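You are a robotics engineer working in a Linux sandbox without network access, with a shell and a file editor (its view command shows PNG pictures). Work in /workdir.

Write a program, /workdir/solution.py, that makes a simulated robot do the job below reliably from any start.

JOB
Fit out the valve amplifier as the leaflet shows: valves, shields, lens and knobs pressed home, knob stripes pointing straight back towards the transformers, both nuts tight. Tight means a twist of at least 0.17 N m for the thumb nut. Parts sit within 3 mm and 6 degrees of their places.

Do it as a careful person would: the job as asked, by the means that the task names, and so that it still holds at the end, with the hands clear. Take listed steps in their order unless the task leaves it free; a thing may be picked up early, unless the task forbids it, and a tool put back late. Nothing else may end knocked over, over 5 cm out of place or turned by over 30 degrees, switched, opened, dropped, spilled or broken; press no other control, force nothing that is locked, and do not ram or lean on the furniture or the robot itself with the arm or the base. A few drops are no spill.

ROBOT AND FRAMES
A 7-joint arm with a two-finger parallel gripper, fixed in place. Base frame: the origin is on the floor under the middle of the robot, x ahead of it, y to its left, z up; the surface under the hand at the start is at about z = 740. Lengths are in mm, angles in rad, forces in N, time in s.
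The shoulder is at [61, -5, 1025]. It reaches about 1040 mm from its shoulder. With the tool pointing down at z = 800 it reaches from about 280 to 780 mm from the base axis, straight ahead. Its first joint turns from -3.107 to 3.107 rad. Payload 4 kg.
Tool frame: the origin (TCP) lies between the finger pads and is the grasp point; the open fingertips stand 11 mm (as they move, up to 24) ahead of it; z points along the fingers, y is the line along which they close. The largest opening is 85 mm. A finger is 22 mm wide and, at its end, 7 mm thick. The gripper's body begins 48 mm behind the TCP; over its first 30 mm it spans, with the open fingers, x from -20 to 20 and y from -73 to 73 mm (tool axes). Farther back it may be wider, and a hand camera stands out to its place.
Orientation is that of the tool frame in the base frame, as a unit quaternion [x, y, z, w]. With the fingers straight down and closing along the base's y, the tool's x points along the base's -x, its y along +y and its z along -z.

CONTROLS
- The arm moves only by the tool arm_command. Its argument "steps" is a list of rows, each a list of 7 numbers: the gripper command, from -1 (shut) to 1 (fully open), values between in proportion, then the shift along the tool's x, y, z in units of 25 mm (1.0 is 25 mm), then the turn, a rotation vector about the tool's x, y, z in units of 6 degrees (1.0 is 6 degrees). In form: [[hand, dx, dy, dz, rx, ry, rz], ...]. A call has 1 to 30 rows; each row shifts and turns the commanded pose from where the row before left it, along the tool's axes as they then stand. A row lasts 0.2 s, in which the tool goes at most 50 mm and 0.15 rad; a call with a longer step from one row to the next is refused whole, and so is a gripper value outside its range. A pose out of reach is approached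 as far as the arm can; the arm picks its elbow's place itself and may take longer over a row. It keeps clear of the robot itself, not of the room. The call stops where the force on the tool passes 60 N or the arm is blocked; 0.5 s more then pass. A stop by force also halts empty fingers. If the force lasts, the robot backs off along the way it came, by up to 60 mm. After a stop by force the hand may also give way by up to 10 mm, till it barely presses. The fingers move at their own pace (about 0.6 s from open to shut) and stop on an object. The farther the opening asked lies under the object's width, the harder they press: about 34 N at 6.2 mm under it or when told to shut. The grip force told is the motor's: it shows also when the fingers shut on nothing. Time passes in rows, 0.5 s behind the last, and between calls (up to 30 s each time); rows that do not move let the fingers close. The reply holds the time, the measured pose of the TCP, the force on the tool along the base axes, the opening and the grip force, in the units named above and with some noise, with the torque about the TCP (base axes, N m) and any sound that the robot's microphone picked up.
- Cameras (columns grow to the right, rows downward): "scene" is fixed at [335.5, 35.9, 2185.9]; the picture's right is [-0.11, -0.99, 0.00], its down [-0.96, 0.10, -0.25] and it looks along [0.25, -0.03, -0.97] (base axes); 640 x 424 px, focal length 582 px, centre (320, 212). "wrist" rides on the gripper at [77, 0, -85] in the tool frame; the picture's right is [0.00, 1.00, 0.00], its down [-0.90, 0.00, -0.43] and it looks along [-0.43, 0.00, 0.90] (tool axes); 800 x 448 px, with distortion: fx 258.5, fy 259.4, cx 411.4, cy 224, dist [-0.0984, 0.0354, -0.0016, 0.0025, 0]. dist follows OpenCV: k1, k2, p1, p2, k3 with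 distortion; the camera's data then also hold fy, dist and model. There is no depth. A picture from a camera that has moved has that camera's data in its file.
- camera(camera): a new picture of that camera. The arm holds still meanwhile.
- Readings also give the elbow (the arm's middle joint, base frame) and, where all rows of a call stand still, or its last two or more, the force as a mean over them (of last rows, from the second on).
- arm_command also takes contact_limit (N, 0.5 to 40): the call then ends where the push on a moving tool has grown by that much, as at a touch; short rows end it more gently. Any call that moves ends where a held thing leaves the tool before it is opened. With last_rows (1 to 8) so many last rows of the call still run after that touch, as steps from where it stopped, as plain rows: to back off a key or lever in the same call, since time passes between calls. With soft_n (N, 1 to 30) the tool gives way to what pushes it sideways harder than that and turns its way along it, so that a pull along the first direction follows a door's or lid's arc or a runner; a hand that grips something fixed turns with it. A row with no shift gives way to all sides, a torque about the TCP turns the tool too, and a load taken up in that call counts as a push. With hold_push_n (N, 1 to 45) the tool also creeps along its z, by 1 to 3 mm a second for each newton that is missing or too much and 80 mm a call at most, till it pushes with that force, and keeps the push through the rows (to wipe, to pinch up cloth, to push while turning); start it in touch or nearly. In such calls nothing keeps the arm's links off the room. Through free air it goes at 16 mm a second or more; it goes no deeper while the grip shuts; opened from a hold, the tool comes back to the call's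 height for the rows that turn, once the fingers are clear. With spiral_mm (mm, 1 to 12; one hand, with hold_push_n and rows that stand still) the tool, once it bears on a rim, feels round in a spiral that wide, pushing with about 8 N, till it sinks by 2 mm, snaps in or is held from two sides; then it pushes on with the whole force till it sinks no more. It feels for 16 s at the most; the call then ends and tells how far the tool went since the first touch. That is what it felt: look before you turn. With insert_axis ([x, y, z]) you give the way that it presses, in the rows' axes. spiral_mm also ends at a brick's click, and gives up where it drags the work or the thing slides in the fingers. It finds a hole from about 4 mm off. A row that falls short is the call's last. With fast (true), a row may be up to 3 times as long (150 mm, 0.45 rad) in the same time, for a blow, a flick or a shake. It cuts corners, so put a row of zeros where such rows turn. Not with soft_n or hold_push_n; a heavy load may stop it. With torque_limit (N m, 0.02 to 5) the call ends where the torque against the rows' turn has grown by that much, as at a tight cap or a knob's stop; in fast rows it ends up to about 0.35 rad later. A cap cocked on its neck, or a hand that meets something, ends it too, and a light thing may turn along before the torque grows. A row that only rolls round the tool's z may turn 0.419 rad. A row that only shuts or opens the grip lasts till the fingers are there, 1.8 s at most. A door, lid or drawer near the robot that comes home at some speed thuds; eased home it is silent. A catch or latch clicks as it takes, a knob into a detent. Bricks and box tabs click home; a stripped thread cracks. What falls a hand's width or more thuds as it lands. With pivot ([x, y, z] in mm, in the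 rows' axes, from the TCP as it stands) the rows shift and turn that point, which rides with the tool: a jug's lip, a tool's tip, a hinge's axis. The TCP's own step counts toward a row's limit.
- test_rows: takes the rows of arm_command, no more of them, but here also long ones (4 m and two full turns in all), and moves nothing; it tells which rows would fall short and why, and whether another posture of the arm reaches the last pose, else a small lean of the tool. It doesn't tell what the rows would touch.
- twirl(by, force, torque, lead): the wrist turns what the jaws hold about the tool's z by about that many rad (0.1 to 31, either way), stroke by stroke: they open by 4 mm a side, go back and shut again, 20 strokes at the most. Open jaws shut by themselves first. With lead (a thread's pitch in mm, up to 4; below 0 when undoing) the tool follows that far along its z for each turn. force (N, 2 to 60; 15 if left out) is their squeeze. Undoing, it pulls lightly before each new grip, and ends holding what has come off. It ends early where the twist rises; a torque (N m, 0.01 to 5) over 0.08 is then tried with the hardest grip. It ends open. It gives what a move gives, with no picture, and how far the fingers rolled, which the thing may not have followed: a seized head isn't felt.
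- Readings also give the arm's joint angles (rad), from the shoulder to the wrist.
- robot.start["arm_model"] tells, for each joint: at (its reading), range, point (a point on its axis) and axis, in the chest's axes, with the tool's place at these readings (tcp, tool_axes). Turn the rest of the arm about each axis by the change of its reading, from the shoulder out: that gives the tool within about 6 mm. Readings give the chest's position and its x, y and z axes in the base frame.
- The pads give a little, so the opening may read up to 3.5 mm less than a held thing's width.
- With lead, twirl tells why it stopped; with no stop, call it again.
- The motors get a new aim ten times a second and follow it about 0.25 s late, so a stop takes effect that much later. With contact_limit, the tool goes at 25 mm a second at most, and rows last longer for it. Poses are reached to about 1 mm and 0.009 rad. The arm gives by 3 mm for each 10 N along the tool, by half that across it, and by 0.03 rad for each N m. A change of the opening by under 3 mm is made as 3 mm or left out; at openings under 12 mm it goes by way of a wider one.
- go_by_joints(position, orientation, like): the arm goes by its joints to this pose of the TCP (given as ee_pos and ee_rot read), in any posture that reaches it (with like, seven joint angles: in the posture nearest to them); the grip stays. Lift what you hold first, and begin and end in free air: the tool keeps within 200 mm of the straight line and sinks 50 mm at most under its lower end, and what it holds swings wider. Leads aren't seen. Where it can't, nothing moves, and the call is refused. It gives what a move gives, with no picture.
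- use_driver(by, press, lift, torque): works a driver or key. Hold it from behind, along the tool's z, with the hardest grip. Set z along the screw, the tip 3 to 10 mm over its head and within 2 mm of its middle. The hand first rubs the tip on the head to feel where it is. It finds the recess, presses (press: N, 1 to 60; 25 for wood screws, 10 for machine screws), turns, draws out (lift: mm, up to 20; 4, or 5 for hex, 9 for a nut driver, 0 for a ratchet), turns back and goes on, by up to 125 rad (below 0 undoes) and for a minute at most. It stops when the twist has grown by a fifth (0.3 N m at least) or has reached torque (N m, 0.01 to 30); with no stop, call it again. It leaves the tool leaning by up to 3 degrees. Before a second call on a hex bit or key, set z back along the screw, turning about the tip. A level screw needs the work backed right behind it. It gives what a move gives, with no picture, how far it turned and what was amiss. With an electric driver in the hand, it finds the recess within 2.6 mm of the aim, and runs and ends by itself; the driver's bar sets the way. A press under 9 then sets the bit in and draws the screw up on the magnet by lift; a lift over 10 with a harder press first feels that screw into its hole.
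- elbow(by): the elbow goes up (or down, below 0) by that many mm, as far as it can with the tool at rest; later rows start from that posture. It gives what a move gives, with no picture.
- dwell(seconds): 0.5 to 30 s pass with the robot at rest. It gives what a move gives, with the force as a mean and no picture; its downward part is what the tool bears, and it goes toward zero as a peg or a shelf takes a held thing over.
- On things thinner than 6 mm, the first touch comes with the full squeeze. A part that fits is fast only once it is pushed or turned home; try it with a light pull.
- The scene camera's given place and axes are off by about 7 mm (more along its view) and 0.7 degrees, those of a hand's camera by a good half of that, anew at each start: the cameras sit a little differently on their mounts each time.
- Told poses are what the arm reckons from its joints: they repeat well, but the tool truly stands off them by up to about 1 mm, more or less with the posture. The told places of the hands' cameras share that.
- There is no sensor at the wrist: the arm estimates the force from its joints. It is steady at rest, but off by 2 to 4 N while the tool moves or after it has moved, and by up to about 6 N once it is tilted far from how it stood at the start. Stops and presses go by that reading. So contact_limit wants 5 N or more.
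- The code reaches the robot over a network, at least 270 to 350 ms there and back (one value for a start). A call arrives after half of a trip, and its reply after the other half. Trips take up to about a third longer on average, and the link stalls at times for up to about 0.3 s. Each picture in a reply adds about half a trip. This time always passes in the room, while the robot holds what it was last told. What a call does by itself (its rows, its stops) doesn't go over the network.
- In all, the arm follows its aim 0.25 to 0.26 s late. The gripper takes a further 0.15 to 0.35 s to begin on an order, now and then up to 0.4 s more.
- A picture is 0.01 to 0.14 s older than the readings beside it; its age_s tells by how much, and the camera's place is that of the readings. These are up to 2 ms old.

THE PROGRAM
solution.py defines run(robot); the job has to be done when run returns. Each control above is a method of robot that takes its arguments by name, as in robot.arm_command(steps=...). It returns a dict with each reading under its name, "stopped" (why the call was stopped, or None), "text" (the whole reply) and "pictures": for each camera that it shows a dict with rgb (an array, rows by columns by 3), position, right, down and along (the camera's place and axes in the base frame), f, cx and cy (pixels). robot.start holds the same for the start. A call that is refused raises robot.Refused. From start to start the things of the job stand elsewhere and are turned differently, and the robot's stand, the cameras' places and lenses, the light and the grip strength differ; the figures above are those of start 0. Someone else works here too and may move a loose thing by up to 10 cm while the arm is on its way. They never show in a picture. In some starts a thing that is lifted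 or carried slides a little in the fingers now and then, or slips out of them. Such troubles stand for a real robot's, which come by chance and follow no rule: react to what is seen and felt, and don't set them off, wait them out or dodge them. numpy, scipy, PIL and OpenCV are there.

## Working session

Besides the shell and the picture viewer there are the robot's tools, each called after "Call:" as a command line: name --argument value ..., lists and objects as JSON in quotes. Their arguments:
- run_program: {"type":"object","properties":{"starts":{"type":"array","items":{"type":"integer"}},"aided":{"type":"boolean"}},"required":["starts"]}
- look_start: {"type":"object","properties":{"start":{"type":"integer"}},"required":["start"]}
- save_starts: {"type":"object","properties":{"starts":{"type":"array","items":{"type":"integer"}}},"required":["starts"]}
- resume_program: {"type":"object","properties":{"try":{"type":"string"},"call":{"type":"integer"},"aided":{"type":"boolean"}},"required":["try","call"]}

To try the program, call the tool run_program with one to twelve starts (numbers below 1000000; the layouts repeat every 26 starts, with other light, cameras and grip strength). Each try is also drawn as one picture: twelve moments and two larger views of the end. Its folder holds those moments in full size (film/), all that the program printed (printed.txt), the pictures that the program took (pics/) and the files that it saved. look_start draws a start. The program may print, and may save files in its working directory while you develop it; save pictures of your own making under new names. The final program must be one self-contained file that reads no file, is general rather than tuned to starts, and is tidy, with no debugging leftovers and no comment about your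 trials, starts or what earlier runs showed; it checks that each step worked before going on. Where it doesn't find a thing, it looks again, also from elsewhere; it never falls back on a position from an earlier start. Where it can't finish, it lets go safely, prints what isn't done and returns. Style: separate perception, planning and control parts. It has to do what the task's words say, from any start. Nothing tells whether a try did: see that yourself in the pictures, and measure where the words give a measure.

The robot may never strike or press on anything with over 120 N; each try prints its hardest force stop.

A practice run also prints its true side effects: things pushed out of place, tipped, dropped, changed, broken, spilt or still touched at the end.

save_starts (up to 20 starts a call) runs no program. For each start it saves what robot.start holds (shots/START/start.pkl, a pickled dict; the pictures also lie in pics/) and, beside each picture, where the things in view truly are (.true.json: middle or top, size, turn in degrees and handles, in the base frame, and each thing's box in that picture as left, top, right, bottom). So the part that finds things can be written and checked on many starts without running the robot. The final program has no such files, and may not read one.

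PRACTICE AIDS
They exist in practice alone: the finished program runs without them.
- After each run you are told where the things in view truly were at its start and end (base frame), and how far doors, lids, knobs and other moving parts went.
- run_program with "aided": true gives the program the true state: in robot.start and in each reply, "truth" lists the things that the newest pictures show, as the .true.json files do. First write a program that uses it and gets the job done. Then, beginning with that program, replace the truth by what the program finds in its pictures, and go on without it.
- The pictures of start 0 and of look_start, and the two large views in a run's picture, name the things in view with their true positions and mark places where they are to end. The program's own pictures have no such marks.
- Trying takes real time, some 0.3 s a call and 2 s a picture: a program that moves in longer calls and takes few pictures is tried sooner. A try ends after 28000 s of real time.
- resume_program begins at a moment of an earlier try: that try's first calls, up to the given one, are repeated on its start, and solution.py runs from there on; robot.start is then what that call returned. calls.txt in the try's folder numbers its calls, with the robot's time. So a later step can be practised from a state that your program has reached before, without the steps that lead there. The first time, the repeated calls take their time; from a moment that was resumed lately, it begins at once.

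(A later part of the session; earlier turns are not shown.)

```bash
cd /workdir; cat src/c2_plan.py src/c3_planner.py
```

```text
# ---- Room for the hand ----

TRAVEL_Z = 1000.0       # the TCP's height on the way between things
EASY_REACH = 712.0      # from the shoulder to the wrist, with some bend left in the elbow
LIFT = 30.0             # a hold is entered and left in a straight line over at least this far
DRAG_SLIP = 0.4         # how far a finger may slip on a part that it drags, for each mm that it goes


@functools.cache
def hand_points(opening):
    """Points on the fingertips, and on the rest of the hand."""
    pieces = finger_pieces(opening)
    return (both_sides(np.vstack([loft_points(piece, 3.7) for piece in pieces[:2]])).astype(np.float32),
            np.vstack([both_sides(loft_points(piece, 10)) for piece in pieces[2:]]
                      + [loft_points(piece, 13) for piece in HAND_PIECES + WRIST_PIECES]).astype(np.float32))


@functools.cache
def pad_corners(opening):
    return both_sides(loft_points(finger_pieces(opening)[0]))


def stays_over(room, poses, points, margin, gap):
    """For each pose, whether these points stay a gap over all that is within a margin."""
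    R, p = np.array([pose.R for pose in poses], np.float32), np.array([pose.p for pose in poses], np.float32)
    points = points @ R.reshape(-1, 3, 3).transpose(0, 2, 1) + p.reshape(-1, 1, 3)
    return np.all(points[..., 2] >= room.at(points, margin) + gap, axis=1)


def hand_is_clear(room, poses, opening, roomy=False):
    tips, rest = hand_points(round(opening))
    clear = stays_over(room, poses, tips, 5 if roomy else 2, 1.4)
    clear[clear] = stays_over(room, list(itertools.compress(poses, clear)), rest, *((14, 9) if roomy else (8, 4)))
    return clear


def way_out(tool):
    """The steepest way up along which the pads slide off what they held."""
    return unit(Z - tool.R[2, 1] * tool.R[:, 1])


def between(a, b, share):
    rotation = Rotation.from_matrix(b.R @ a.R.T).as_rotvec()
    return a.turned(rotation * share, a.p).shifted((b.p - a.p) * share)


# ---- Ways to hold a part ----

PAD_SPOTS = [(0, 4.5), (0, 8), (0, 13), (0, 19), (-7, 4.5), (7, 4.5)]      # across a pad, and back from its tip


@dataclass(eq=False)
class Hold:
    """Where the tool takes hold of a part or lets it go."""

    tool: Pose
    cost: float = 0.0
    opening: float = 0.0
    posture: np.ndarray = None
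    way: list = None        # the poses that lead from it up to the travelling height

    def shifted(self, by):
        return replace(self, tool=self.tool.shifted(by), way=[pose.shifted(by) for pose in self.way])


def grip_frames(part):
    """Orientations of the tool whose fingers close across a part."""
    spine = part.spine
    level = unit(np.cross(Z, spine)) if abs(spine[2]) < 0.99 else part.pose.R[:, 1]
    for line in turn(spine, degrees_range(84, 7)) @ level:
        down = unit(line * line[2] - Z)
        for side, pitch in itertools.product((1, -1), degrees_range(67.5, 7.5) if abs(line[2]) < 0.6 else ()):
            ahead = math.cos(pitch) * down + math.sin(pitch) * np.cross(line, down)
            yield np.column_stack([np.cross(side * line, ahead), side * line, ahead])


def pressing_cost(part, R, p):
    """The added cost of tool poses for pressing a part home; inf where the fingers would be in the way."""
    slant = angle_between(R[:, 2], -part.pose.axis)
    lowest = (p - part.pose.p) @ part.pose.axis + (pad_corners(part.kind.width) @ R.T @ part.pose.axis).min()
    return np.where((lowest > part.kind.sunk + 1.5) & (slant < 1.25), 1.2 * slant ** 2, math.inf)


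def grip_options(part, frames, to_fit):
    """Holds that have a part well between the pads, whatever may stand in their way, the best first."""
    kind, spine, holds = part.kind, part.spine, []
    middle = part.pose.p + max(TABLE_Z + 6 - part.pose.p[2], 0) * Z      # a thin part on the table is taken by its top
    stretch = np.arange(kind.hold[0], kind.hold[1] + 0.1)
    tip, body = fingertip(kind.width), part.points(8.0)
    pad = pad_corners(kind.width + 8) + Z * (tip - fingertip(kind.width + 8))
    spots = np.array([(x, 0, tip - depth) for x, depth in PAD_SPOTS])
    for R in frames:
        p = (middle + np.outer(kind.anchors, spine)[:, None] - spots @ R.T).reshape(-1, 3)
        up = way_out(Pose(R, p))
        p += np.outer(np.maximum(TABLE_Z + 2 - p[:, 2] - (pad @ R[2]).min(), 0) / up[2], up)
        x, _, z = np.moveaxis((middle + np.outer(stretch, spine) - p[:, None]) @ R, -1, 0)
        inside = np.minimum(PAD_WIDTH / 2 - np.abs(x), PAD_LENGTH / 2 - np.abs(z - tip + PAD_LENGTH / 2))
        length, firm = np.count_nonzero(inside > 0, axis=1), inside.max(axis=1)
        lever = np.abs((inside > 0) @ stretch) / np.maximum(length, 1) / (0.8 * np.ptp(stretch) + 10)
        costs = (25 / np.maximum(length, 1) + 5 / np.maximum(firm, 0.1) + lever + 12 * R[2, 1] ** 2
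                 + 0.5 * angle_between(R[:, 2], -Z) ** 2 + 0.8 * angle_between(R @ CAMERA_ON_HAND.axis, -Z) ** 2
                 + (pressing_cost(part, R, p) if to_fit else 0))
        x, _, z = np.moveaxis((body - p[:, None]) @ R, -1, 0)
        good = (length >= 7) & (firm >= 2.5) & (costs < math.inf) & ~np.any((np.abs(x) < 34) & (z < -42), axis=1)
        distinct = {tuple(np.round(p[i] / 3)): i for i in np.argsort(-costs) if good[i]}
        holds += [Hold(Pose(R, p[i]), costs[i]) for i in distinct.values()]
    return sorted(holds, key=lambda hold: hold.cost)


@dataclass
class Transfer:
    """A plan to take a part and to let it go elsewhere."""

    grip: Hold
    release: Hold
    load: Part              # the part in the tool frame

    @property
    def cost(self):
        return self.grip.cost + self.release.cost


@dataclass
class Shove:
    """A plan to move a part over the table with the fingertips, from behind it or pressing on its top."""

    start: Hold
    end: Hold
    on_top: bool


def gaps_round(part, shifts, points):
    """For each shift of a part, how far these points lie from it, seen from above."""
    spine = part.spine[:2]
    offsets = points[:, :2] - (part.pose.p + shifts)[:, None, :2]
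    along = np.clip(offsets @ spine, -part.kind.core, part.kind.core)
    return np.linalg.norm(offsets - along[..., None] * spine, axis=-1) - part.kind.radius


def lowest_spot(R, opening, side):
    """The lowest spot of one finger (side 1 or -1) or of both (side 0), from the TCP of a tool turned like this."""
    points = hand_points(round(opening))[0]
    points = points[points[:, 1] * side >= 0] @ R.T
    return points[points[:, 2] < points[:, 2].min() + 0.5].mean(axis=0)


def straddles(tool, opening, part):
    """True if the open fingers stand on either side of a part, and low enough to catch it."""
    x, y, _ = tool.inverse()(part.pose.p + np.outer(np.linspace(*part.kind.hold, 50), part.spine)).T
    return (np.any((np.abs(x) < 8) & (np.abs(y) < opening / 2))
            and all((tool.p + lowest_spot(tool.R, opening, side))[2] < part.pose.p[2] + 2 for side in (1, -1)))


def shoving_frames(outward, step, roll_step):
    """Orientations of the tool for shoving, each with a cost for its lean; the steps are in degrees."""
    leans = [(0, 0, roll) for roll in range(0, 360, 15)]
    leans += [(yaw, lean, roll) for lean in (15, 30, 45, 60, 68, 77) for roll in range(0, 360, roll_step)
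              for yaw in [*range(-45, 45, step), *range(45, 315, 15)]]
    for yaw, lean, roll in np.radians(leans):
        yield (turn(Z, outward + yaw) @ turn(Y, math.pi - lean) @ turn(Z, roll),
               lean ** 2 + 0.3 * abs(math.sin(2 * roll)) * lean)


class Planner:
    """Chooses holds and ways for the hand."""

    def __init__(self, kin):
        self.kin = kin
        self.mishaps = []       # poses of the tool at which a hold went wrong

    def pulled_in(self, pose):
        """A pose moved towards the robot as far as is needed for easy reach."""
        wrist = pose.p - self.kin.hand * pose.axis - self.kin.shoulder
        excess = np.linalg.norm(wrist[:2]) - math.sqrt(EASY_REACH ** 2 - wrist[2] ** 2)
        return pose.shifted(-unit(wrist * [1, 1, 0]) * max(excess, 0))

    def ill_fame(self, tool):
        """The added cost of a hold that is much like some that went wrong."""
        return 1.5 * sum(np.linalg.norm(tool.p - pose.p) < 25 and np.trace(tool.R.T @ pose.R) > 2.9
                         for pose in self.mishaps)

    def trouble_at(self, point):
        """A measure of how hard it is to work at a point: by what went wrong there, and by its distance."""
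        return (sum(np.linalg.norm(point - pose.p) < 70 for pose in self.mishaps) // 3
                + np.linalg.norm(point - self.kin.shoulder) / 1000)

    def in_reach(self, holds, rise):
        """The holds from which the tool can rise so far, with a cost for working near the end of the reach."""
        p, z = (np.reshape(v, (-1, 3)) for v in ([h.tool.p for h in holds], [h.tool.axis for h in holds]))
        stretch = np.array([self.kin.stretch(p + up * Z, z) for up in (0, rise)])
        return [replace(hold, cost=hold.cost + max(most - 700, 0) / 25 + self.ill_fame(hold.tool))
                for hold, least, most in zip(holds, stretch.min(axis=0), stretch.max(axis=0))
                if least > 300 and most < self.kin.reach - 1]

    def forearm_is_clear(self, room, postures):
        joints = self.kin.forward(postures)[2]
        points = joints[:, 5, None] + np.linspace(0, 1, 8)[:, None] * (joints[:, 3] - joints[:, 5])[:, None]
        return bool(np.all(points[..., 2] - 55 > room.at(points, 40)))

    def usable(self, holds, width, room, near, spares=(14, 10, 6)):
        """The holds that have room for the hand, with their openings, postures and full costs, roughly best first."""
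        for batch in itertools.batched(sorted(holds, key=lambda hold: hold.cost), 150):
            found = []
            batch = list(itertools.compress(batch, hand_is_clear(room, [hold.tool for hold in batch], width)))
            for spare, roomy, cost in zip(spares, (True, False, False), (0, 0.6, 1.5)):
                clear = np.all([hand_is_clear(room, [hold.tool.shifted(way_out(hold.tool) * back) for hold in batch],
                                              width + spare, roomy) for back in (0, 12)], axis=0)
                for hold in itertools.compress(batch, clear):
                    posture, effort = self.kin.posture(hold.tool, near)
                    if posture is not None:
                        found.append(Hold(hold.tool, hold.cost + cost + effort, width + spare, posture))
                batch = list(itertools.compress(batch, ~clear))
            yield from sorted(found, key=lambda hold: hold.cost)

    def add_way(self, hold, room, rise, load=None):
        """Finds the way from a hold up to the travelling height; False if something is in it."""
        low = hold.tool.shifted(way_out(hold.tool) * rise)
        highest = [up for up in np.arange(0, TRAVEL_Z - low.p[2], 10)
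                   if up == 0 or self.kin.stretch(low.p + up * Z, low.axis) < EASY_REACH + 10][-1]
        straight = self.pulled_in(low.shifted((TRAVEL_Z - low.p[2]) * Z))
        backed = [self.pulled_in(straight.shifted(-back * unit(low.axis * [1, 1, 0]))) for back in (60, 120)]
        knees = [low.shifted(up * Z) for up in (highest, min(highest, 60), 0)]
        for knee, top in itertools.product(knees, [straight] + backed):
            poses = [between(a, b, share) for a, b in ((low, knee), (knee, top)) for share in np.linspace(0, 1, 14)]
            if (hand_is_clear(room, poses, hold.opening).all() and hand_is_clear(room, [top], FULL_OPENING, True)[0]
                    and (not load or stays_over(room, poses[15:], load.points(4.0), 2, 1).all())
                    and self.kin.posture(top)[0] is not None):
                hold.way = [low, knee, top]
                return self.forearm_is_clear(room, hold.posture)
        return False

    def grips(self, part, room, near, to_fit=False, like=None):
        """Usable holds of a part, roughly from the best on; with like, only those turned much like that pose."""
        frames = [R for R in grip_frames(part) if like is None or np.trace(R.T @ like.R) > 2.94]
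        return self.usable(self.in_reach(grip_options(part, frames, to_fit), LIFT), part.kind.width, room, near)

    def releases(self, load, targets, room, rise, near):
        """Usable holds that have a load at one of the target poses, the best first."""
        holds = [Hold(target @ load.pose.inverse()) for target in targets]
        return list(self.usable(self.in_reach(holds, rise), load.kind.width, room, near))

    def transfer(self, grips, targets, room, rise, breadth):
        """The cheapest transfer by one of the (hold, part) pairs to a pose that targets gives for its load, or None."""
        plans = []
        for count, (grip, part) in enumerate(grips):
            best = min((plan.cost for plan in plans), default=math.inf)
            if count > 40 * breadth or len(plans) > 3 * breadth or (count > 10 and grip.cost > best):
                break
            load = Part(part.kind, grip.tool.inverse() @ part.pose)
            releases = self.releases(load, targets(load), room, rise, grip.posture)
            if releases and self.add_way(grip, room, LIFT, load):
                plans += [Transfer(grip, release, load) for release in releases[:3]]
        plans.sort(key=lambda plan: plan.cost)
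        return next((plan for plan in plans if self.add_way(plan.release, room, rise, plan.load)), None)

    def fitting(self, bench, part, place, near, like=None):
        """A transfer of a part straight to its place, or None."""
        room = bench.room(without=[part, bench.fitted.get((SMALL, place))])
        seats = [bench.seat(part.kind, place, yaw) for yaw in part.kind.yaws]
        grips = ((grip, part) for grip in self.grips(part, room, near, True, like))
        return self.transfer(grips, lambda _: seats, room, part.kind.rise, 40)

    def screwing(self, bench, place, near):
        """The most upright hold from which the wrist can screw a nut down its stud, or None."""
        room, nut = bench.room(without=[bench.fitted.get((NUT, place))]), bench.seat(NUT, place).p
        outward = heading(bearing(nut - self.kin.shoulder))
        for lean in np.radians(np.arange(0, 20, 1.0)):
            z = outward * math.sin(lean) - Z * math.cos(lean)
            tip = nut + z * (NUT.top - 2 - 23 * math.sin(lean))
            frames = axes_from(z, outward) @ turn(Z, degrees_range(150, 30))
            holds = [Hold(Pose(R, tip - z * fingertip(NUT.width))) for R in frames]
            for hold in self.usable(self.in_reach(holds, 6), NUT.width, room, near, spares=(14, 14)):
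                if self.add_way(hold, room, 16):
                    return hold
        return None

    def free_spots(self, bench, room, count):
        """Spots in easy reach with the most bare table round them."""
        points = room.grid(TABLE_Z, 10.0)
        bare = (room.at(points, 8) < TABLE_Z + 1) & bench.on_table(points, 10)
        space = cv2.distanceTransform(bare.astype(np.uint8), cv2.DIST_L2, 5) * 10
        distance = np.linalg.norm((points - self.kin.shoulder)[..., :2], axis=-1)
        merit = (np.minimum(space, 110) - 0.3 * np.abs(distance - 480)
                 - 0.02 * np.linalg.norm(points - bench.amp.p, axis=-1))
        for _ in range(count):
            spot = points.reshape(-1, 3)[merit.argmax()]
            merit[np.linalg.norm(points - spot, axis=-1) < 120] = -np.inf
            yield spot

    def laying_down(self, load, spots, room, slope=0.0):
        """Poses in which a load may be laid down at these spots, with the fingers just clear of the table.

        A lying part has its top towards the robot, raised by a slope.
        """
        kind, poses = load.kind, []
        body, pads = surface(kind, 2.0)[0], load.pose.inverse()(pad_corners(kind.width))
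        spin = Pose(turn(Y, -slope) @ turn(Z, -bearing(load.pose.R[2])) if kind.lying else np.eye(3), np.zeros(3))
        for spot, offset in itertools.product(spots, degrees_range(90 if kind.lying else 165, 30)):
            pose = resting_pose(kind, *spot[:2], bearing(self.kin.shoulder - spot) + offset) @ spin
            lowest = pose(body)[:, 2].min()
            gap = np.clip(lowest - pose(pads)[:, 2].min() + 2.5, 1, 10)
            if room.at(pose(body), 8).max() < TABLE_Z + 1:
                poses.append(pose.shifted(Z * (TABLE_Z + gap - lowest)))
        return poses

    def putting_down(self, bench, load, near):
        """Holds that lay a load on a free spot, as flat as the grip allows."""
        room = bench.room()
        spots = list(self.free_spots(bench, room, 4))
        for slope in np.radians([0, 15, 30, 45, 60]):
            releases = self.releases(load, self.laying_down(load, spots, room, slope), room, LIFT, near)
            yield from itertools.islice((hold for hold in releases if self.add_way(hold, room, LIFT, load)), 3)

    def gathering_grips(self, part, room, full_room, near, like):
        """Wide holds, askew to a part or off its middle, that bring it into line as the fingers shut.

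        Each comes with the part as it then lies.
        """
        sideways = unit(np.cross(Z, part.spine if part.kind.long else part.pose.p - self.kin.shoulder))
        moves = [(skew, 0) for skew in (12, 24, 36, 45)] * part.kind.long
        moves += itertools.product((0, 12, -12) if part.kind.long else (0,), (10, 20))
        for sign, (skew, offset) in itertools.product((1, -1), moves):
            pose = part.pose.turned(Z * math.radians(sign * skew), part.pose.p).shifted(sign * offset * sideways)
            moved = Part(part.kind, pose)
            points = moved.points(4.0)
            if np.any(room.at(points) > points[:, 2] + 3):
                continue
            for grip in itertools.islice(self.grips(moved, room, near, like=like), 100):
                tools = [grip.tool.shifted(way_out(grip.tool) * back) for back in (0, 12)]
                swept = itertools.takewhile(lambda opening: hand_is_clear(room, tools, opening).all(),
                                            np.arange(grip.opening, FULL_OPENING, 5))
                opening = next((wider for opening, wider in itertools.pairwise(swept)
                                if hand_is_clear(full_room, tools, opening).all()), None)
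                if opening and straddles(grip.tool, opening, part):
                    yield replace(grip, opening=opening, cost=grip.cost + abs(skew) / 14 + offset / 8), moved

    def fetching(self, bench, part, near, like=None):
        """A transfer of a part to where it is easy to take, or None."""
        room = bench.room(without=[part])
        spots = list(self.free_spots(bench, room, 2))

        def plan(grips):
            return self.transfer(grips, lambda load: self.laying_down(load, spots, room), room, LIFT, 10)

        plans = [plan((grip, part) for grip in self.grips(part, room, near, like=like))]
        if not plans[0] or plans[0].grip.cost > 7:
            grips = self.gathering_grips(part, room, bench.room(), near, like)
            plans.append(plan(sorted(grips, key=lambda grip: grip[0].cost)))
        return min(filter(None, plans), key=lambda plan: plan.cost, default=None)

    def useful_shifts(self, bench, part, room):
        """Shifts over the table that leave a part easier to take, as (gain, direction, length, on top)."""
        grid = plane_grid(Pose(np.eye(3), part.pose.p), 300, 300, 4.0).reshape(-1, 3)
        heights = np.where(bench.on_table(grid), room.at(grid) - TABLE_Z, 40)
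        points, wanted = grid[heights > 3], 22 + 0.6 * heights[heights > 3].clip(0, 120)
        for offset in degrees_range(180, 15)[1:]:
            direction, lengths = heading(bearing(part.spine) + offset), np.arange(0, 151, 5.0)
            shifts = np.outer(lengths, direction)
            gaps = gaps_round(part, shifts, points)
            far = np.linalg.norm((part.pose.p + shifts - self.kin.shoulder)[:, :2], axis=1)
            trouble = (np.maximum(wanted - gaps, 0).max(axis=1, initial=0) / 25
                       + np.maximum(30 - gaps.min(axis=1, initial=30), 0) / 25 + np.maximum(far - 650, 0) / 70)
            free = np.logical_and.accumulate(np.all(gaps > np.minimum(gaps[0], 3) - 3, axis=1))
            gains = np.where(free, trouble[0] - trouble - lengths / 300, 0)
            askew = abs(math.sin(2 * offset)) if part.kind.lying else 0
            for on_top, most in ((False, 150), (False, 50), (True, 15 if abs(math.sin(offset)) > 0.3 else 40)):
                best = gains[lengths <= most].argmax()
                if gains[best] > 0.1 and (part.kind.lying or not on_top):
                    yield gains[best] * (1 - 0.6 * askew) * (0.6 if on_top else 1), direction, lengths[best], on_top

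    def holds_on_top(self, part, along, opening):
        """Holds with the shut fingers, or with one of the open ones, on a lying part this far from its middle."""
        top = part.pose(along * Z) + part.kind.width / 2 * Z
        frames = shoving_frames(bearing(top - self.kin.shoulder), 3, 90)
        return self.in_reach([Hold(Pose(R, top - lowest_spot(R, opening, side)), cost)
                              for R, cost in frames for side in ((1, -1) if opening else (0,))], LIFT)

    def holds_behind(self, part, point, direction, full_room):
        """Holds with the shut fingers low over the table, close behind a point of a part."""
        holds, behind = [], []
        low = TABLE_Z + 0.5 * part.kind.radius if part.kind.lying else max(TABLE_Z + 3, point[2] - 9)
        for R, cost in shoving_frames(bearing(point - self.kin.shoulder), 5, 45):
            height = low - lowest_spot(R, 0, 0)[2]
            nose = R[:, 2] * min((point[2] - height) / R[2, 2], fingertip(0))
            holds.append(Hold(Pose(R, point - nose).at_height(height), cost))
        holds = self.in_reach(holds, 0)
        for back in part.kind.radius + np.arange(10, 70, 4):
            tools = [hold.tool.shifted(-direction * back) for hold in holds]
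            clear = hand_is_clear(full_room, tools, 0)
            behind += [Hold(tool.shifted(-2 * direction), hold.cost + back / 50)
                       for hold, tool in itertools.compress(zip(holds, tools), clear)]
            holds = list(itertools.compress(holds, ~clear))
        return self.in_reach(behind, LIFT)

    def guard_swings(self, guard, room):
        """Pulls off the guard's middle that swing one end towards the robot, as (point, direction, length)."""
        across = unit(np.cross(Z, guard.spine))
        direction = across * np.sign(across @ (self.kin.shoulder - guard.pose.p))
        nearer = guard.spine * np.sign(guard.spine @ (self.kin.shoulder - guard.pose.p))
        pivot = guard.pose.p - GUARD_REST_BLOCKS[1][0] * nearer
        for angle, along in itertools.product(np.radians([40, 28, 16]), (40, 100)):
            swung = Part(GUARD, guard.pose.turned(unit(np.cross(nearer, direction)) * angle, pivot))
            if room.at(swung.points(4.0), 3).max() <= TABLE_Z + GUARD_REST_HEIGHT:
                point = guard.pose.p + along * nearer
                yield point, direction, np.linalg.norm(point - pivot) * math.tan(angle)

    def shoving(self, bench, part, near):
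        """A shove that leaves a part easier to take, or None."""
        room, full_room = bench.room(without=[part]), bench.room()

        def best(holds, opening, room):
            return list(itertools.islice(self.usable(holds, opening, room, near, (0, 0)), 40))

        @functools.cache
        def starts_on_top(along):
            return [hold for opening in (0, 40, 80)
                    for hold in best(self.holds_on_top(part, along, opening), opening, room)]

        def pushes(point, direction, length):
            for start in best(self.holds_behind(part, point, direction, full_room), 0, full_room):
                free = stays_over(full_room, [start.tool.shifted(direction * run) for run in range(50)],
                                  hand_points(0)[0], 0, 0)
                if not free.all():
                    yield start, direction * (length + free.argmin()), False

        def drags(direction, length):
            for along in part.kind.top * np.array([0, -0.2, 0.2, -0.4, 0.4]):
                to_end = part.kind.top - 6 - along * np.sign(direction @ part.spine)
                for start in starts_on_top(along):
                    yield start, direction * min(1.7 * length + 8, to_end / DRAG_SLIP), True

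        ways = [pushes(*swing) for swing in self.guard_swings(part, room)] if part.kind is GUARD else []
        ways += [drags(direction, length) if on_top else pushes(part.pose.p, direction, length) for
                 _, direction, length, on_top in sorted(self.useful_shifts(bench, part, room), key=lambda way: -way[0])]
        for start, run, on_top in itertools.chain(*ways):
            path = [start.tool.shifted(run * share) for share in np.linspace(0, 1, 12)]
            end = Hold(path[-1], 0.0, start.opening, self.kin.posture(path[-1], start.posture)[0])
            if (end.posture is not None and hand_is_clear(room, path, start.opening).all()
                    and self.add_way(start, full_room, LIFT) and self.add_way(end, room, LIFT)):
                return Shove(start, end, on_top)
        return None

    def poses_along(self, start, goal, count):
        """The tool's poses as the joints turn evenly from one posture to another."""
        p, R, _, _ = self.kin.forward(np.linspace(start, goal, count))
        return list(map(Pose, R, p))

    def swing_is_clear(self, start, goal, room, opening, load):
        """True if the arm keeps well away from everything on its way from one posture to another."""
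        poses = self.poses_along(start, goal, 25)[1:-1]
        clouds = [*hand_points(round(opening))] + ([load.points(4.0)] if load else [])
        return (all(stays_over(room, poses, points, 14, 9).all() for points in clouds)
                and self.forearm_is_clear(room, np.linspace(start, goal, 25)[1:-1]))

    def route(self, start, goal, room, opening, load):
        """Postures to swing through from one posture to another, each swing fairly straight; or None."""
        lean_back, bend = np.eye(7)[1], np.eye(7)[3]
        for back, folded in ((0, 0), (0.15, 0), (0.2, 0.3), (0.35, 0.3), (0.45, 0.6)):
            detour = folded * bend - back * lean_back
            stops = [start, *(np.linspace(start, goal, 7)[[1, 5]] + detour if back else []), goal]
            if all(self.swing_is_clear(a, b, room, opening, load) for a, b in itertools.pairwise(stops)):
                return [q for a, b in itertools.pairwise(stops) for q in self.straight_swings(a, b)]
        return None

    def straight_swings(self, start, goal):
        p = np.array([pose.p for pose in self.poses_along(start, goal, 9)])
        if np.linalg.norm(p - np.linspace(p[0], p[-1], 9), axis=1).max() < 110 and p[:, 2].min() > p[::8, 2].min() - 30:
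            return [goal]
        middle = (start + goal) / 2
        return self.straight_swings(start, middle) + self.straight_swings(middle, goal)
```

```bash
cd /workdir; cat src/d_control.py src/c4_looks.py; for s in 42 94; do echo == $s; cat runs/034_start$s/say.txt | cut -c1-150 | head -90; done
```

```text
# ======================================================================================
# Control
# ======================================================================================


class Arm:
    """Sends moves to the robot and keeps its latest readings."""

    def __init__(self, robot):
        self.robot = robot
        self.opening = FULL_OPENING
        self.sounds = ""
        self.note(robot.start)

    def note(self, reply):
        """Keeps a reply's readings; False if its call was stopped."""
        self.pose = Pose(Rotation.from_quat(reply["ee_rot"]).as_matrix(), reply["ee_pos"])
        self.joints = np.array(reply["joint angles"])
        self.gap, self.force = reply["finger_gap"], np.array(reply["wrist_force"])
        self.text = reply.get("text", "")
        self.sounds += "".join(line for line in self.text.splitlines() if line.startswith("heard"))
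        return not reply.get("stopped")

    def row(self, shift=(0, 0, 0), rotation=(0, 0, 0)):
        return [self.opening / FULL_OPENING * 2 - 1, *(float(v) / 25 for v in shift),
                *(math.degrees(v) / 6 for v in rotation)]

    def rows(self, start, goal, step):
        rotation = Rotation.from_matrix(start.R.T @ goal.R).as_rotvec()
        shift = goal.p - start.p
        count = math.ceil(max(np.linalg.norm(shift) / step, np.linalg.norm(rotation) / 0.12, 1))
        frames = start.R @ Rotation.from_rotvec(np.outer(np.arange(count) / count, rotation)).as_matrix()
        return [self.row(R.T @ shift / count, rotation / count) for R in frames]

    def run_rows(self, rows, **options):
        return all(self.note(self.robot.arm_command(steps=rows[first:first + 30], **options))
                   for first in range(0, len(rows), 30))

    def follow(self, poses, step=25.0, **options):
        """Moves in straight lines through some poses; False if the move was stopped."""
        legs = itertools.pairwise([self.pose, *poses])
        return self.run_rows([row for start, goal in legs for row in self.rows(start, goal, step)], **options)

    def settle(self, goal):
        """Takes out what is left between the tool and a pose that it has all but reached."""
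        if np.linalg.norm(goal.p - self.pose.p) > 0.5 or np.trace(goal.R.T @ self.pose.R) < 3 - 0.005 ** 2:
            self.follow([goal], 10.0)

    def feel_to(self, goal, limit=8.0):
        """Moves slowly to a pose; False if the tool touched something first."""
        return self.follow([goal], 4.0, contact_limit=limit)

    def swing(self, way, posture):
        """Goes by the joints to the last of some poses, or through them all if that is refused; False if stopped."""
        try:
            return self.note(self.robot.go_by_joints(position=way[-1].p.tolist(), like=posture.tolist(),
                                                     orientation=Rotation.from_matrix(way[-1].R).as_quat().tolist()))
        except self.robot.Refused:
            self.say("  refused", self.joints.round(1), posture.round(1))
            return self.follow(way)

    def set_opening(self, opening):
        if opening != self.opening:
            self.opening = float(opening)
            self.run_rows([self.row()])

    def holds(self, kind):
        return kind.width - 4.5 < self.gap < kind.width + 2.5

    @property
    def snapped(self):
        return "snap" in self.sounds

    def press_down(self, line, unloaded, least, most, floor):
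        """Pushes the held part down a line, harder as it yields, till it snaps home; then eases off.

        The arm bends under a push, so each short step also steers the tool back to the line.
        """
        aim, touch = self.pose, self.pose.p[2]
        for _ in range(16):
            step = line.at_height(self.pose.p[2] - 3)
            aim = aim @ self.pose.inverse() @ step
            if not self.follow([step]):
                return
            enough = min(least + 8 * (touch - self.pose.p[2]), most)
            if self.snapped or self.force[2] - unloaded > enough or self.pose.p[2] < floor:
                break
        self.say("   push", round(self.force[2] - unloaded), round(touch - self.pose.p[2], 1))
        self.run_rows(self.rows(aim, self.pose, 25.0))

    def spiral_in(self, width, force):
        """Feels round on a rim for the hole, and presses the held part into it."""
        self.run_rows([self.row()] * 2, hold_push_n=force, spiral_mm=width, insert_axis=(-Z @ self.pose.R).tolist())

    def twist(self, angle, about):
        """Turns the held part about the upright through a point."""
        pivot = self.pose.inverse()(about).tolist()
        self.run_rows([self.row(rotation=Z @ self.pose.R * angle / 4)] * 4, pivot=pivot)

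    def drag(self, touch, by):
        """Comes down to bear lightly on what it touches at a pose, moves level, and rises again."""
        self.follow([touch.shifted(-3 * Z)], 1.5)
        self.follow([touch.shifted(by - 3 * Z)], 3.0)
        self.follow([self.pose.shifted(10 * Z)], 2.0)

    def screw_down(self, angle, torque, pitch):
        """Turns a nut clockwise by about this angle, and ends open; True if the twist rose to the torque."""
        self.note(self.robot.twirl(by=angle, force=15, torque=torque, lead=pitch))
        self.opening = self.gap
        return "rose to the torque" in self.text

    def picture(self):
        return self.robot.camera(camera="wrist")["pictures"]["wrist"]


# ---- Where to look from ----


def camera_pose(eye, look, up):
    """The tool's pose that has the hand camera at eye; up is where the top of its picture points."""
    return Pose(axes_from(look, np.cross(look, up)), eye) @ CAMERA_ON_HAND.inverse()


def look_outward(angle, radius, height, tilt):
    outward = heading(angle)
    return camera_pose(outward * radius + height * Z, outward * tilt - Z, outward)


def overview_poses():
    """Poses from which to look for the amplifier, the likeliest first."""
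    return [look_outward(math.radians(angle), 520, 1200, tilt)
            for tilt in (0.09, 0.3) for angle in (-15, 25, -55, 65, -95, 105)]


def overview_of(point):
    """A pose that shows a spot from high up, clear of the fingers."""
    outward = heading(bearing(point))
    eye = outward * np.clip(np.linalg.norm(point[:2]) - 60, 450, 600) + 1200 * Z
    return camera_pose(eye, point - 110 * outward - eye, outward)


def calibration_poses(amp, spin):
    """Poses that show the deck from all round."""
    outward = heading(bearing(amp.p))
    for roll, tilt in ((-100, 25), (-50, 10), (50, 10), (120, 20)):
        up, look = turn(Z, math.radians(roll) + spin) @ outward, unit(outward * math.tan(math.radians(tilt)) - Z)
        pose = camera_pose(amp.p - outward * 20 - up * 50 - look * 265, look, up)
        yield pose.shifted(max(950 - pose.p[2], 0) * Z)


def survey_poses(amp, spin):
    """Poses that show the whole table round the amplifier."""
    rings = ((430, -0.05, (-36, 0, 36)), (570, 0, (45, 15, -15, -45)),
             (min(720, np.linalg.norm(amp.p[:2]) + 130), 0.2, (-42, -21, 0, 21, 42)))
    near_edge = [heading(bearing(amp.p) + spin + angle) for angle in (0.4, -0.4)]
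    return ([camera_pose(380 * outward + 1080 * Z, -Z, np.cross(Z, outward)) for outward in near_edge]
            + [look_outward(bearing(amp.p) + math.radians(angle) + spin, radius, 1080, tilt)
               for radius, tilt, angles in rings for angle in angles])


def poses_over(point):
    """Poses that show a spot on the table from above, from three sides; the fingers hide another patch in each."""
    outward = heading(bearing(point))
    for side, back, short in ((0, 0, 100), (-0.17, 60, 0), (0.17, 60, 50)):
        eye = heading(bearing(point) + side) * np.clip(np.linalg.norm(point[:2]) - back, 430, 760) + 1080 * Z
        yield camera_pose(eye, point - short * outward - eye, outward)


def stand_off(hold, height):
    """The way from the travelling height down to where the tool is this far over a hold, and the rest of it."""
    way = [hold.tool, *hold.way]
    i = next(i for i, pose in enumerate(way) if pose.p[2] > hold.tool.p[2] + height)
    stop = between(way[i - 1], way[i], (hold.tool.p[2] + height - way[i - 1].p[2]) / (way[i].p[2] - way[i - 1].p[2]))
    return way[:i - 1:-1] + [stop]


def probing_lines(tool, kind):
    """A pose of the tool over a part's place, and then others ever farther round it.

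    The pads centre a part between them, so the poses spread less that way.
    """
    across = unit(tool.R[:, 1] * [1, 1, 0])
    spots = [(i + j % 2 / 2, 0.8 * j) for i in range(-4, 5) for j in range(-2, 3)]
    spots.sort(key=lambda spot: math.hypot(spot[0], 1.3 * spot[1]))
    return [tool.shifted(kind.play * (x * np.cross(across, Z) + y * across)) for x, y in spots[:kind.tries]]
== 42
39 valve guard (0, 12) shove [ 694. -690.] 0
46   seen 0.00 moved 0.0 0
56 valve guard (0, 12) shove [ 693. -689.] 0
60   seen 0.84 moved 1.9 0
65   shoved [ 0.3 -0.7  1.6]
75 valve guard (0, 12) fit [ 665. -679.] 7.2
79   seen 0.87 moved 5.9 4
83   gap -21.6 off [ 0.  -0.   0.2]
95 valve guard (0, 12) fit [ 674. -682.] 7.2
99   seen 0.83 moved 5.6 4
104   gap -22.1 off [0.  0.2 0.8]
116 valve guard (0, 12) shove [ 680. -685.] 0
120   seen 0.85 moved 1.2 0
126   shoved [-0.2 -0.1  0. ]
136 valve guard (0, 12) fit [ 649. -695.] 5.4
140   seen 0.88 moved 5.1 0
145   gap 0.0 off [ 0.9 -0.4  0.3]
151   touch [ 0.1 -0.1 20.7]
159    push 11 15.6
160   press [-0.7 -0.9  5.3] False
163   touch [ 0.  -2.   4.7]
165    push 11 0.0
166   press [ 0.  -2.3  4.7] False
169   touch [ 0.5  1.6 20.7]
171   touch [ 0.7 -1.1  4.7]
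173    push 11 0.0
174   press [ 0.7 -1.   4.8] False
177   touch [-0.7 -0.8  4.9]
180    push 10 0.0
181   press [-0.7 -1.   4.9] False
184   touch [ 0.9 -0.6  8.7]
187    push 9 3.9
188   press [ 0.6 -0.5  4.9] False
191   touch [-1.2  0.9 20.6]
194   touch [ 0.2 -1.   4.6]
196    push 11 0.0
197   press [ 0.3 -0.6  4.6] False
200   touch [ 0.3 -2.2  4.9]
202    push 10 0.0
203   press [ 0.2 -2.2  4.9] False
206   touch [ 0.2  1.2 20.6]
209   touch [ 0.9 -1.3 19.4]
215    push 8 14.8
216   press [ 0.8 -0.4  4.6] False
219   touch [-0.7 -1.5  4.6]
221    push 8 -0.1
222   press [-1.  -1.4  4.7] False
225   touch [ 0.6 -0.5 19.8]
232    push 9 15.2
233   press [ 0.8 -0.4  4.6] False
236   touch [-0.6 -0.4  4.6]
237    push 8 0.0
238   press [-0.5 -0.4  4.6] False
241   touch [ 1.1 -3.5 20.6]
244   touch [-1.1 -3.3 20.5]
247   touch [ 1.6  2.  20.6]
250   touch [-1.5  2.7 20.5]
253   touch [ 0.8 -3.5 20.7]
256   touch [ 0.2  3.3 20.6]
259   touch [ 3.8 -0.4 20.7]
262   touch [-3.2 -0.1 20.6]
264   touch [ 3.7 -2.2 20.6]
267   touch [-2.8 -2.1 20.7]
270   touch [ 3.3  1.9 20.4]
273   touch [-3.7  1.6 20.6]
276   touch [ 2.4 -4.7 20.7]
278   touch [-2.  -5.  20.5]
281   touch [ 1.5  3.8 20.5]
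284   touch [-0.4  4.  20.5]
287   touch [ 3.8 -3.8 20.5]
289   touch [-3.2 -3.4 20.6]
295   laid [-0.3 -0.  -1.7]
peak MB 417
== 94
39 valve guard (0, 12) shove [ 694. -687.] 0
45   seen 0.60 moved 7.7 0
50   shoved [ 0.4  0.  -0.7]
60 valve guard (0, 12) fetch [ 668. -679.] 5.5
64   seen 0.82 moved 5.6 4
69   gap 0.7 off [-0.4  0.4 -0.5]
71   lost 0.0 [ 629. -631.  999.]
79 valve guard (0, 12) fit [ 652. -692.] 4.5
83   seen 0.83 moved 6.0 4
88   gap 0.4 off [-0.3  0.3 -0.8]
95   touch [ 0.6  0.2 22.8]
97    push 9 0.0
98   press [ 0.4  0.1 22.8] False
101   touch [-0.6 -1.9  7.3]
102    push 8 -0.1
103   press [-0.7 -1.9  7.4] False
106   touch [-0.7 -1.8  9.8]
108    push 9 0.4
109   press [-0.7 -1.8  9.4] False
112   touch [-0.4 -1.8  7.4]
114    push 9 0.0
115   press [-0.4 -1.9  7.4] False
118   touch [-1.6 -1.8  7.5]
120    push 9 0.2
121   press [-1.9 -1.7  7.3] False
124   touch [-0.3 -1.6 19.6]
128    push 10 6.5
129   press [-0.2 -1.7 12.8] False
132   touch [-2.7  1.8 23.2]
135   touch [ 0.1 -0.1 23. ]
138   touch [-0.4 -1.8  7.4]
140    push 11 0.0
141   press [-0.8 -2.2  7.5] False
144   touch [-0.3 -1.4 18.9]
148    push 8 8.0
149   press [-0.4 -1.6  9.7] False
152   touch [-0.4 -1.7  7.1]
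154    push 10 0.1
155   press [-0.4 -1.7  7.1] False
158   touch [-1.  -1.7  7. ]
160    push 9 0.0
161   press [-1.3 -1.6  6.9] False
164   touch [ 0.6 -2.2 17.9]
166    push 12 0.0
167   press [ 0.6 -2.1 17.9] False
170   touch [-1.7 -1.1  8.6]
173    push 10 1.8
174   press [-1.6 -1.2  6.8] False
177   touch [ 0.4 -3.  20. ]
181    push 11 2.3
182   press [ 2.2 -2.8 17.7] False
185   touch [-0.9 -2.7  7. ]
187    push 10 -0.1
188   press [-1.3 -2.7  7.1] False
191   touch [-0.9 -1.2 10.7]
195    push 10 3.5
196   press [-0.4 -1.1  7.5] False
199   touch [-2.  -1.1 18.7]
205    push 10 6.8
206   press [-1.6 -0.5 11.9] False
209   touch [-0.2 -2.2 20.8]
215    push 9 13.7
216   press [-0.4 -2.5  7.1] False
219   touch [-0.4 -0.5 22.3]
224    push 8 8.1
225   press [-0.8 -0.7 13.5] False
228   touch [-0.1 -1.8 14.9]
231    push 12 2.4
232   press [ 1.1 -1.8 12.5] False
235   touch [-2.8 -0.9 19. ]
239    push 8 7.2
240   press [-3.  -0.8 11.9] False
243   touch [ 1.4 -1.  16.8]
246    push 11 4.3
247   press [ 1.3 -2.2 12.6] False
250   touch [-1.4 -1.6  7. ]
252    push 9 0.0
253   press [-1.5 -1.7  7.1] False
256   touch [ 1.3 -1.4 21.2]
259    push 10 0.7
260   press [ 1.3 -1.  20.5] False
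263   touch [-3.2 -0.7 20.6]
265    push 8 0.3
266   press [-3.2 -0.7 20.2] False
269   touch [ 2.3 -2.8 21.7]
272    push 12 0.5
273   press [ 2.6 -2.8 22.1] False
275   touch [-0.9 -4.2 22.4]
277    push 10 0.0
278   press [-1.5 -5.1 22.4] False
```

```bash
cd /workdir; export OMP_NUM_THREADS=1; cat tmp/r14.py; python tmp/r14.py runs/034_start42 39 170 guard | cut -c1-190 | awk 'NR%2==1' | head -70
```

```text
import sys; sys.path.insert(0,'.')
from dev.data import *
d=sys.argv[1]; a,b_=int(sys.argv[2]),int(sys.argv[3]); what=sys.argv[4]
L,V,amp=replay(d)
for n,name,args,r in L:
    if a<=n<=b_ and isinstance(r,dict) and 'ee_rot' in r and r.get('truth'):
        tool=Pose(Rotation.from_quat(r['ee_rot']).as_matrix(),r['ee_pos'])
        ts=[t for t in r['truth'] if what in t['name']]
        if not ts: continue
        t=min(ts,key=lambda t:np.linalg.norm(tool.p-t['centre']))
        print(n,name[:5],tool.p.round(1),tool.axis.round(2),t['centre'],'tilt',t.get('tilt'),t['yaw'],'intool',tool.inverse()(t['centre']).round(1),'amp',amp.inverse()(t['centre']).round(1),r['finger_gap'],np.round(r['wrist_force']))
40 go_by [ 772.4   34.  1077. ] [ 0.73  0.04 -0.68] [694.0, -689.0, 757.0] tilt 0 -116.0 intool [-302.9  723.3  127.8] amp [328.1  68.2 -34.4] 85.2 [-2. -1.  2.]
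42 go_by [ 748.  -665.5 1000.7] [ 0.75 -0.43 -0.5 ] [694.0, -689.0, 757.0] tilt 0 -116.0 intool [-228.3   47.6   92.1] amp [328.1  68.2 -34.4] 85.2 [-2. -1.  0.]
45 arm_c [ 753.4 -673.8  836.1] [ 0.75 -0.43 -0.5 ] [694.0, -689.0, 757.0] tilt 0 -116.0 intool [-90.4  43.    1.8] amp [328.1  68.2 -34.4] 0.0 [-1. -3. -0.]
48 arm_c [ 747.2 -666.1  999.3] [ 0.75 -0.43 -0.5 ] [694.0, -689.0, 757.0] tilt 0 -116.0 intool [-227.3   46.6   90.7] amp [328.1  68.2 -34.4] 0.0 [ 0. -2.  0.]
50 go_by [ 543.1 -540.7  965.9] [ 0.51 -0.5  -0.7 ] [694.0, -689.0, 757.0] tilt 0 -116.0 intool [ -2.   -0.4 297.3] amp [328.1  68.2 -34.4] 84.7 [ 0. -2.  0.]
54 go_by [ 469.5 -438.7  845.2] [ 0.26 -0.2  -0.95] [694.0, -689.0, 757.0] tilt 0 -116.0 intool [289.4  25.1 190.9] amp [328.1  68.2 -34.4] 84.7 [-0. -0.  1.]
57 go_by [ 715.6 -622.4  999.5] [ 0.5  -0.5  -0.71] [694.0, -689.0, 757.0] tilt 0 -116.0 intool [149.2  60.6 194.3] amp [328.1  68.2 -34.4] 84.7 [ 0. -1.  1.]
61 arm_c [ 739.6 -646.   839.6] [ 0.5 -0.5 -0.7] [694.0, -689.0, 757.0] tilt 0 -116.0 intool [86.6 -2.4 57. ] amp [328.1  68.2 -34.4] 0.0 [-2.  0.  1.]
63 arm_c [ 741.6 -646.8  800.5] [ 0.5  -0.49 -0.71] [694.0, -689.0, 757.0] tilt 0 -116.0 intool [ 68.5 -21.7  27.9] amp [328.1  68.2 -34.4] 0.0 [-0. -1.  1.]
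65 arm_c [ 678.8 -631.9  775.6] [ 0.5  -0.5  -0.71] [664.0, -679.0, 752.0] tilt 4 -90.0 intool [ 31.3 -30.3  33.1] amp [318.1  38.2 -39.4] 0.0 [-0. -2.  1.]
67 arm_c [ 680.7 -617.2 1000.1] [ 0.5 -0.5 -0.7] [664.0, -679.0, 752.0] tilt 4 -90.0 intool [148.   69.5 197.3] amp [318.1  38.2 -39.4] 0.0 [-1. -1.  2.]
69 go_by [ 530.1 -539.1  965.1] [ 0.46 -0.46 -0.76] [664.0, -679.0, 752.0] tilt 4 -90.0 intool [  8.3   2.3 287.8] amp [318.1  38.2 -39.4] 84.7 [ 1. -1.  1.]
73 go_by [ 492.5 -473.6  872.9] [ 0.33 -0.27 -0.9 ] [664.0, -679.0, 752.0] tilt 4 -90.0 intool [190.3  30.1 221.6] amp [318.1  38.2 -39.4] 84.7 [-0. -0. -0.]
76 go_by [ 632.  -671.4  999.4] [ 0.18 -0.71 -0.69] [664.0, -679.0, 752.0] tilt 4 -90.0 intool [-169.8   28.   180.7] amp [318.1  38.2 -39.4] 84.7 [ 0. -0.  1.]
80 arm_c [ 653.6 -688.9  837.2] [ 0.18 -0.7  -0.69] [664.0, -679.0, 752.0] tilt 4 -90.0 intool [-66.9  10.6  53.7] amp [318.1  38.2 -39.4] 44.4 [ 0. -1.  1.]
82 arm_c [ 661.2 -648.2  773.1] [ 0.2  -0.61 -0.77] [664.0, -679.0, 752.0] tilt 4 -90.0 intool [11.5  2.6 35.5] amp [318.1  38.2 -39.4] 44.4 [-1. -1.  2.]
84 arm_c [ 668.2 -651.4  795.2] [ 0.22 -0.62 -0.75] [673.0, -682.0, 752.0] tilt 4 -86.0 intool [-2.7  7.6 52.5] amp [321.1  47.2 -39.4] 43.9 [-0. -2.  2.]
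86 arm_c [ 634.6 -632.1 1000.3] [ 0.21 -0.61 -0.77] [673.0, -682.0, 752.0] tilt 4 -86.0 intool [-112.2   24.8  229. ] amp [321.1  47.2 -39.4] 43.9 [ 0. -1.  1.]
88 go_by [ 529.3 -542.9  965.3] [ 0.46 -0.47 -0.75] [673.0, -682.0, 752.0] tilt 4 -86.0 intool [  8.9  -5.2 292.2] amp [321.1  47.2 -39.4] 84.7 [-1. -0. -1.]
91 go_by [ 479.4 -616.8  976.6] [ 0.73 -0.45 -0.52] [673.0, -682.0, 752.0] tilt 4 -86.0 intool [-99.1  -2.9 287. ] amp [321.1  47.2 -39.4] 84.7 [-1. -1.  2.]
94 go_by [ 595.7 -485.8  973.7] [ 0.36 -0.71 -0.6 ] [673.0, -682.0, 752.0] tilt 4 -86.0 intool [-53.1  -5.9 301.3] amp [321.1  47.2 -39.4] 84.7 [-1. -1.  2.]
98 arm_c [ 663.3 -693.2  837.4] [ 0.24 -0.69 -0.68] [673.0, -682.0, 752.0] tilt 4 -86.0 intool [-67.8  10.3  52.9] amp [321.1  47.2 -39.4] 84.7 [-0. -1.  1.]
101 arm_c [ 662.4 -673.4  802.9] [ 0.24 -0.59 -0.77] [673.0, -682.0, 752.0] tilt 4 -86.0 intool [-23.9   2.7  46.9] amp [321.1  47.2 -39.4] 44.9 [1. 0. 2.]
103 arm_c [ 669.5 -673.3  773.7] [ 0.24 -0.59 -0.77] [673.0, -682.0, 752.0] tilt 4 -86.0 intool [-6.2  2.6 22.7] amp [321.1  47.2 -39.4] 44.9 [-0. -2.  1.]
105 arm_c [ 675.4 -675.9  793.2] [ 0.27 -0.6  -0.75] [680.0, -686.0, 752.0] tilt 5 -80.0 intool [-17.3   7.5  38.3] amp [325.1  54.2 -39.4] 43.9 [-1. -2.  0.]
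107 arm_c [ 632.8 -647.1 1000.5] [ 0.24 -0.59 -0.77] [680.0, -686.0, 752.0] tilt 5 -80.0 intool [-119.3   16.8  225.8] amp [325.1  54.2 -39.4] 43.9 [ 0. -1.  1.]
109 go_by [ 533.9 -542.4  965.7] [ 0.47 -0.48 -0.74] [680.0, -686.0, 752.0] tilt 5 -80.0 intool [  6.1  -3.5 295.9] amp [325.1  54.2 -39.4] 85.2 [-0. -1.  1.]
112 go_by [ 483.5 -615.8  977.2] [ 0.73 -0.46 -0.51] [680.0, -686.0, 752.0] tilt 5 -80.0 intool [-101.2   -1.4  289.8] amp [325.1  54.2 -39.4] 85.2 [ 0. -1.  0.]
115 go_by [ 599.5 -484.2  974.5] [ 0.37 -0.72 -0.59] [680.0, -686.0, 752.0] tilt 5 -80.0 intool [-55.7  -5.3 305.9] amp [325.1  54.2 -39.4] 85.2 [-1. -1.  0.]
119 arm_c [ 676.6 -578.6  836. ] [ 0.43 -0.25 -0.87] [680.0, -686.0, 752.0] tilt 5 -80.0 intool [ 69.2  60.3 100.9] amp [325.1  54.2 -39.4] 85.2 [-0. -1.  1.]
122 arm_c [ 677.5 -578.6  798.5] [ 0.44 -0.24 -0.87] [680.0, -686.0, 752.0] tilt 5 -80.0 intool [82.3 48.5 67.6] amp [325.1  54.2 -39.4] 0.0 [-0. -1.  1.]
124 arm_c [ 687.6 -575.5  770.4] [ 0.43 -0.24 -0.87] [680.0, -686.0, 752.0] tilt 5 -80.0 intool [93.6 47.8 39.5] amp [325.1  54.2 -39.4] 0.0 [-1. -1.  2.]
126 arm_c [ 541.  -601.4  770.2] [ 0.44 -0.24 -0.87] [648.0, -693.0, 747.0] tilt 2 -41.0 intool [ 96.6 -56.3  88.8] amp [332.1  22.2 -44.4] 0.0 [ 1. -2.  2.]
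128 arm_c [ 532.  -603.7 1000.7] [ 0.43 -0.25 -0.87] [648.0, -693.0, 747.0] tilt 2 -41.0 intool [ 13.4  15.  292.2] amp [332.1  22.2 -44.4] 0.0 [ 0. -2.  1.]
130 go_by [ 491.5 -564.9  966.4] [ 0.39 -0.45 -0.8 ] [648.0, -693.0, 747.0] tilt 2 -41.0 intool [ 28.5 -35.  295. ] amp [332.1  22.2 -44.4] 84.7 [-0. -1.  1.]
134 go_by [ 472.5 -511.7  888.3] [ 0.33 -0.31 -0.89] [648.0, -693.0, 747.0] tilt 2 -41.0 intool [160.5  -1.7 240.6] amp [332.1  22.2 -44.4] 84.7 [ 1. -1.  2.]
137 go_by [ 552.6 -602.9  999.7] [ 0.29 -0.25 -0.92] [648.0, -693.0, 747.0] tilt 2 -41.0 intool [ 23.    5.9 283.7] amp [332.1  22.2 -44.4] 84.7 [ 0. -1. -0.]
141 arm_c [ 576.3 -632.5  833.4] [ 0.29 -0.25 -0.93] [648.0, -693.0, 747.0] tilt 2 -41.0 intool [ 54.3  -0.9 115.4] amp [332.1  22.2 -44.4] 43.7 [-0. -0.  1.]
143 arm_c [ 577.  -633.6  798.1] [ 0.29 -0.25 -0.92] [648.0, -693.0, 747.0] tilt 2 -41.0 intool [66.1 -1.6 82.5] amp [332.1  22.2 -44.4] 43.7 [-1. -0.  1.]
145 arm_c [ 578.4 -633.5  768.2] [ 0.29 -0.25 -0.92] [648.0, -693.0, 747.0] tilt 2 -41.0 intool [76.4  0.6 54.7] amp [332.1  22.2 -44.4] 30.0 [ 0. -1.  3.]
147 arm_c [ 553.3 -602.3 1000.3] [ 0.29 -0.25 -0.92] [622.0, -663.0, 979.0] tilt 2 -41.0 intool [76.4  1.  54.9] amp [302.1  -3.8 187.6] 30.0 [ 0.  1. -1.]
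149 arm_c [ 637.9 -266.   933.7] [ 0.   -0.38 -0.92] [636.0, -359.0, 912.0] tilt 2 -91.0 intool [77.5  1.6 55.8] amp [ -1.9  10.1 120.6] 30.0 [ 0. -2.  1.]
151 arm_c [ 638.  -265.7  929. ] [ 0.   -0.38 -0.92] [636.0, -358.0, 905.0] tilt 0 -91.0 intool [76.   1.7 57.6] amp [ -2.9  10.1 113.6] 30.0 [ 1. -1.  2.]
153 arm_c [ 637.9 -266.7  924.2] [ 0.   -0.38 -0.92] [637.0, -359.0, 900.0] tilt 0 -90.0 intool [76.2  1.3 57.5] amp [ -1.9  11.1 108.6] 30.0 [-0. -3.  3.]
155 arm_c [ 637.3 -266.5  918.6] [ 0.   -0.38 -0.92] [636.0, -359.0, 895.0] tilt 0 -90.0 intool [76.3  1.5 57.3] amp [ -1.9  10.1 103.6] 30.0 [ 1. -6.  4.]
157 arm_c [ 637.9 -266.3  913.5] [-0.   -0.39 -0.92] [637.0, -359.0, 892.0] tilt 1 -90.0 intool [77.3  0.8 55.6] amp [ -1.9  11.1 100.6] 30.0 [ 1. -7.  5.]
159 arm_c [ 637.9 -266.3  913.4] [ 0.   -0.39 -0.92] [637.0, -359.0, 892.0] tilt 1 -90.0 intool [77.3  0.8 55.5] amp [ -1.9  11.1 100.6] 30.0 [ 0. -8. 12.]
161 arm_c [ 638.4 -267.   929.1] [-0.   -0.38 -0.92] [637.0, -360.0, 900.0] tilt 3 -90.0 intool [74.9  1.6 62.4] amp [ -0.9  11.1 108.6] 30.0 [-0. -2. -1.]
163 arm_c [ 637.9 -267.6  913. ] [ 0.   -0.39 -0.92] [637.0, -361.0, 889.0] tilt 0 -90.0 intool [76.4  1.  58.8] amp [ 0.1 11.1 97.6] 30.0 [1. 0. 3.]
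165 arm_c [ 638. -268.  913.] [ 0.01 -0.38 -0.93] [637.0, -361.0, 889.0] tilt 0 -90.0 intool [77.   1.3 57.4] amp [ 0.1 11.1 97.6] 30.0 [-1. -0. 10.]
167 arm_c [ 637.7 -264.2  929.3] [-0.01 -0.38 -0.93] [636.0, -357.0, 906.0] tilt 0 -91.0 intool [77.2  0.8 56.5] amp [ -3.9  10.1 114.6] 30.0 [ 0. -1. -1.]
169 arm_c [ 638.4 -264.   929. ] [ 0.   -0.39 -0.92] [638.0, -357.0, 905.0] tilt 0 -90.0 intool [76.2  1.  58.4] amp [ -3.9  12.1 113.6] 30.0 [0. 0. 2.]
```

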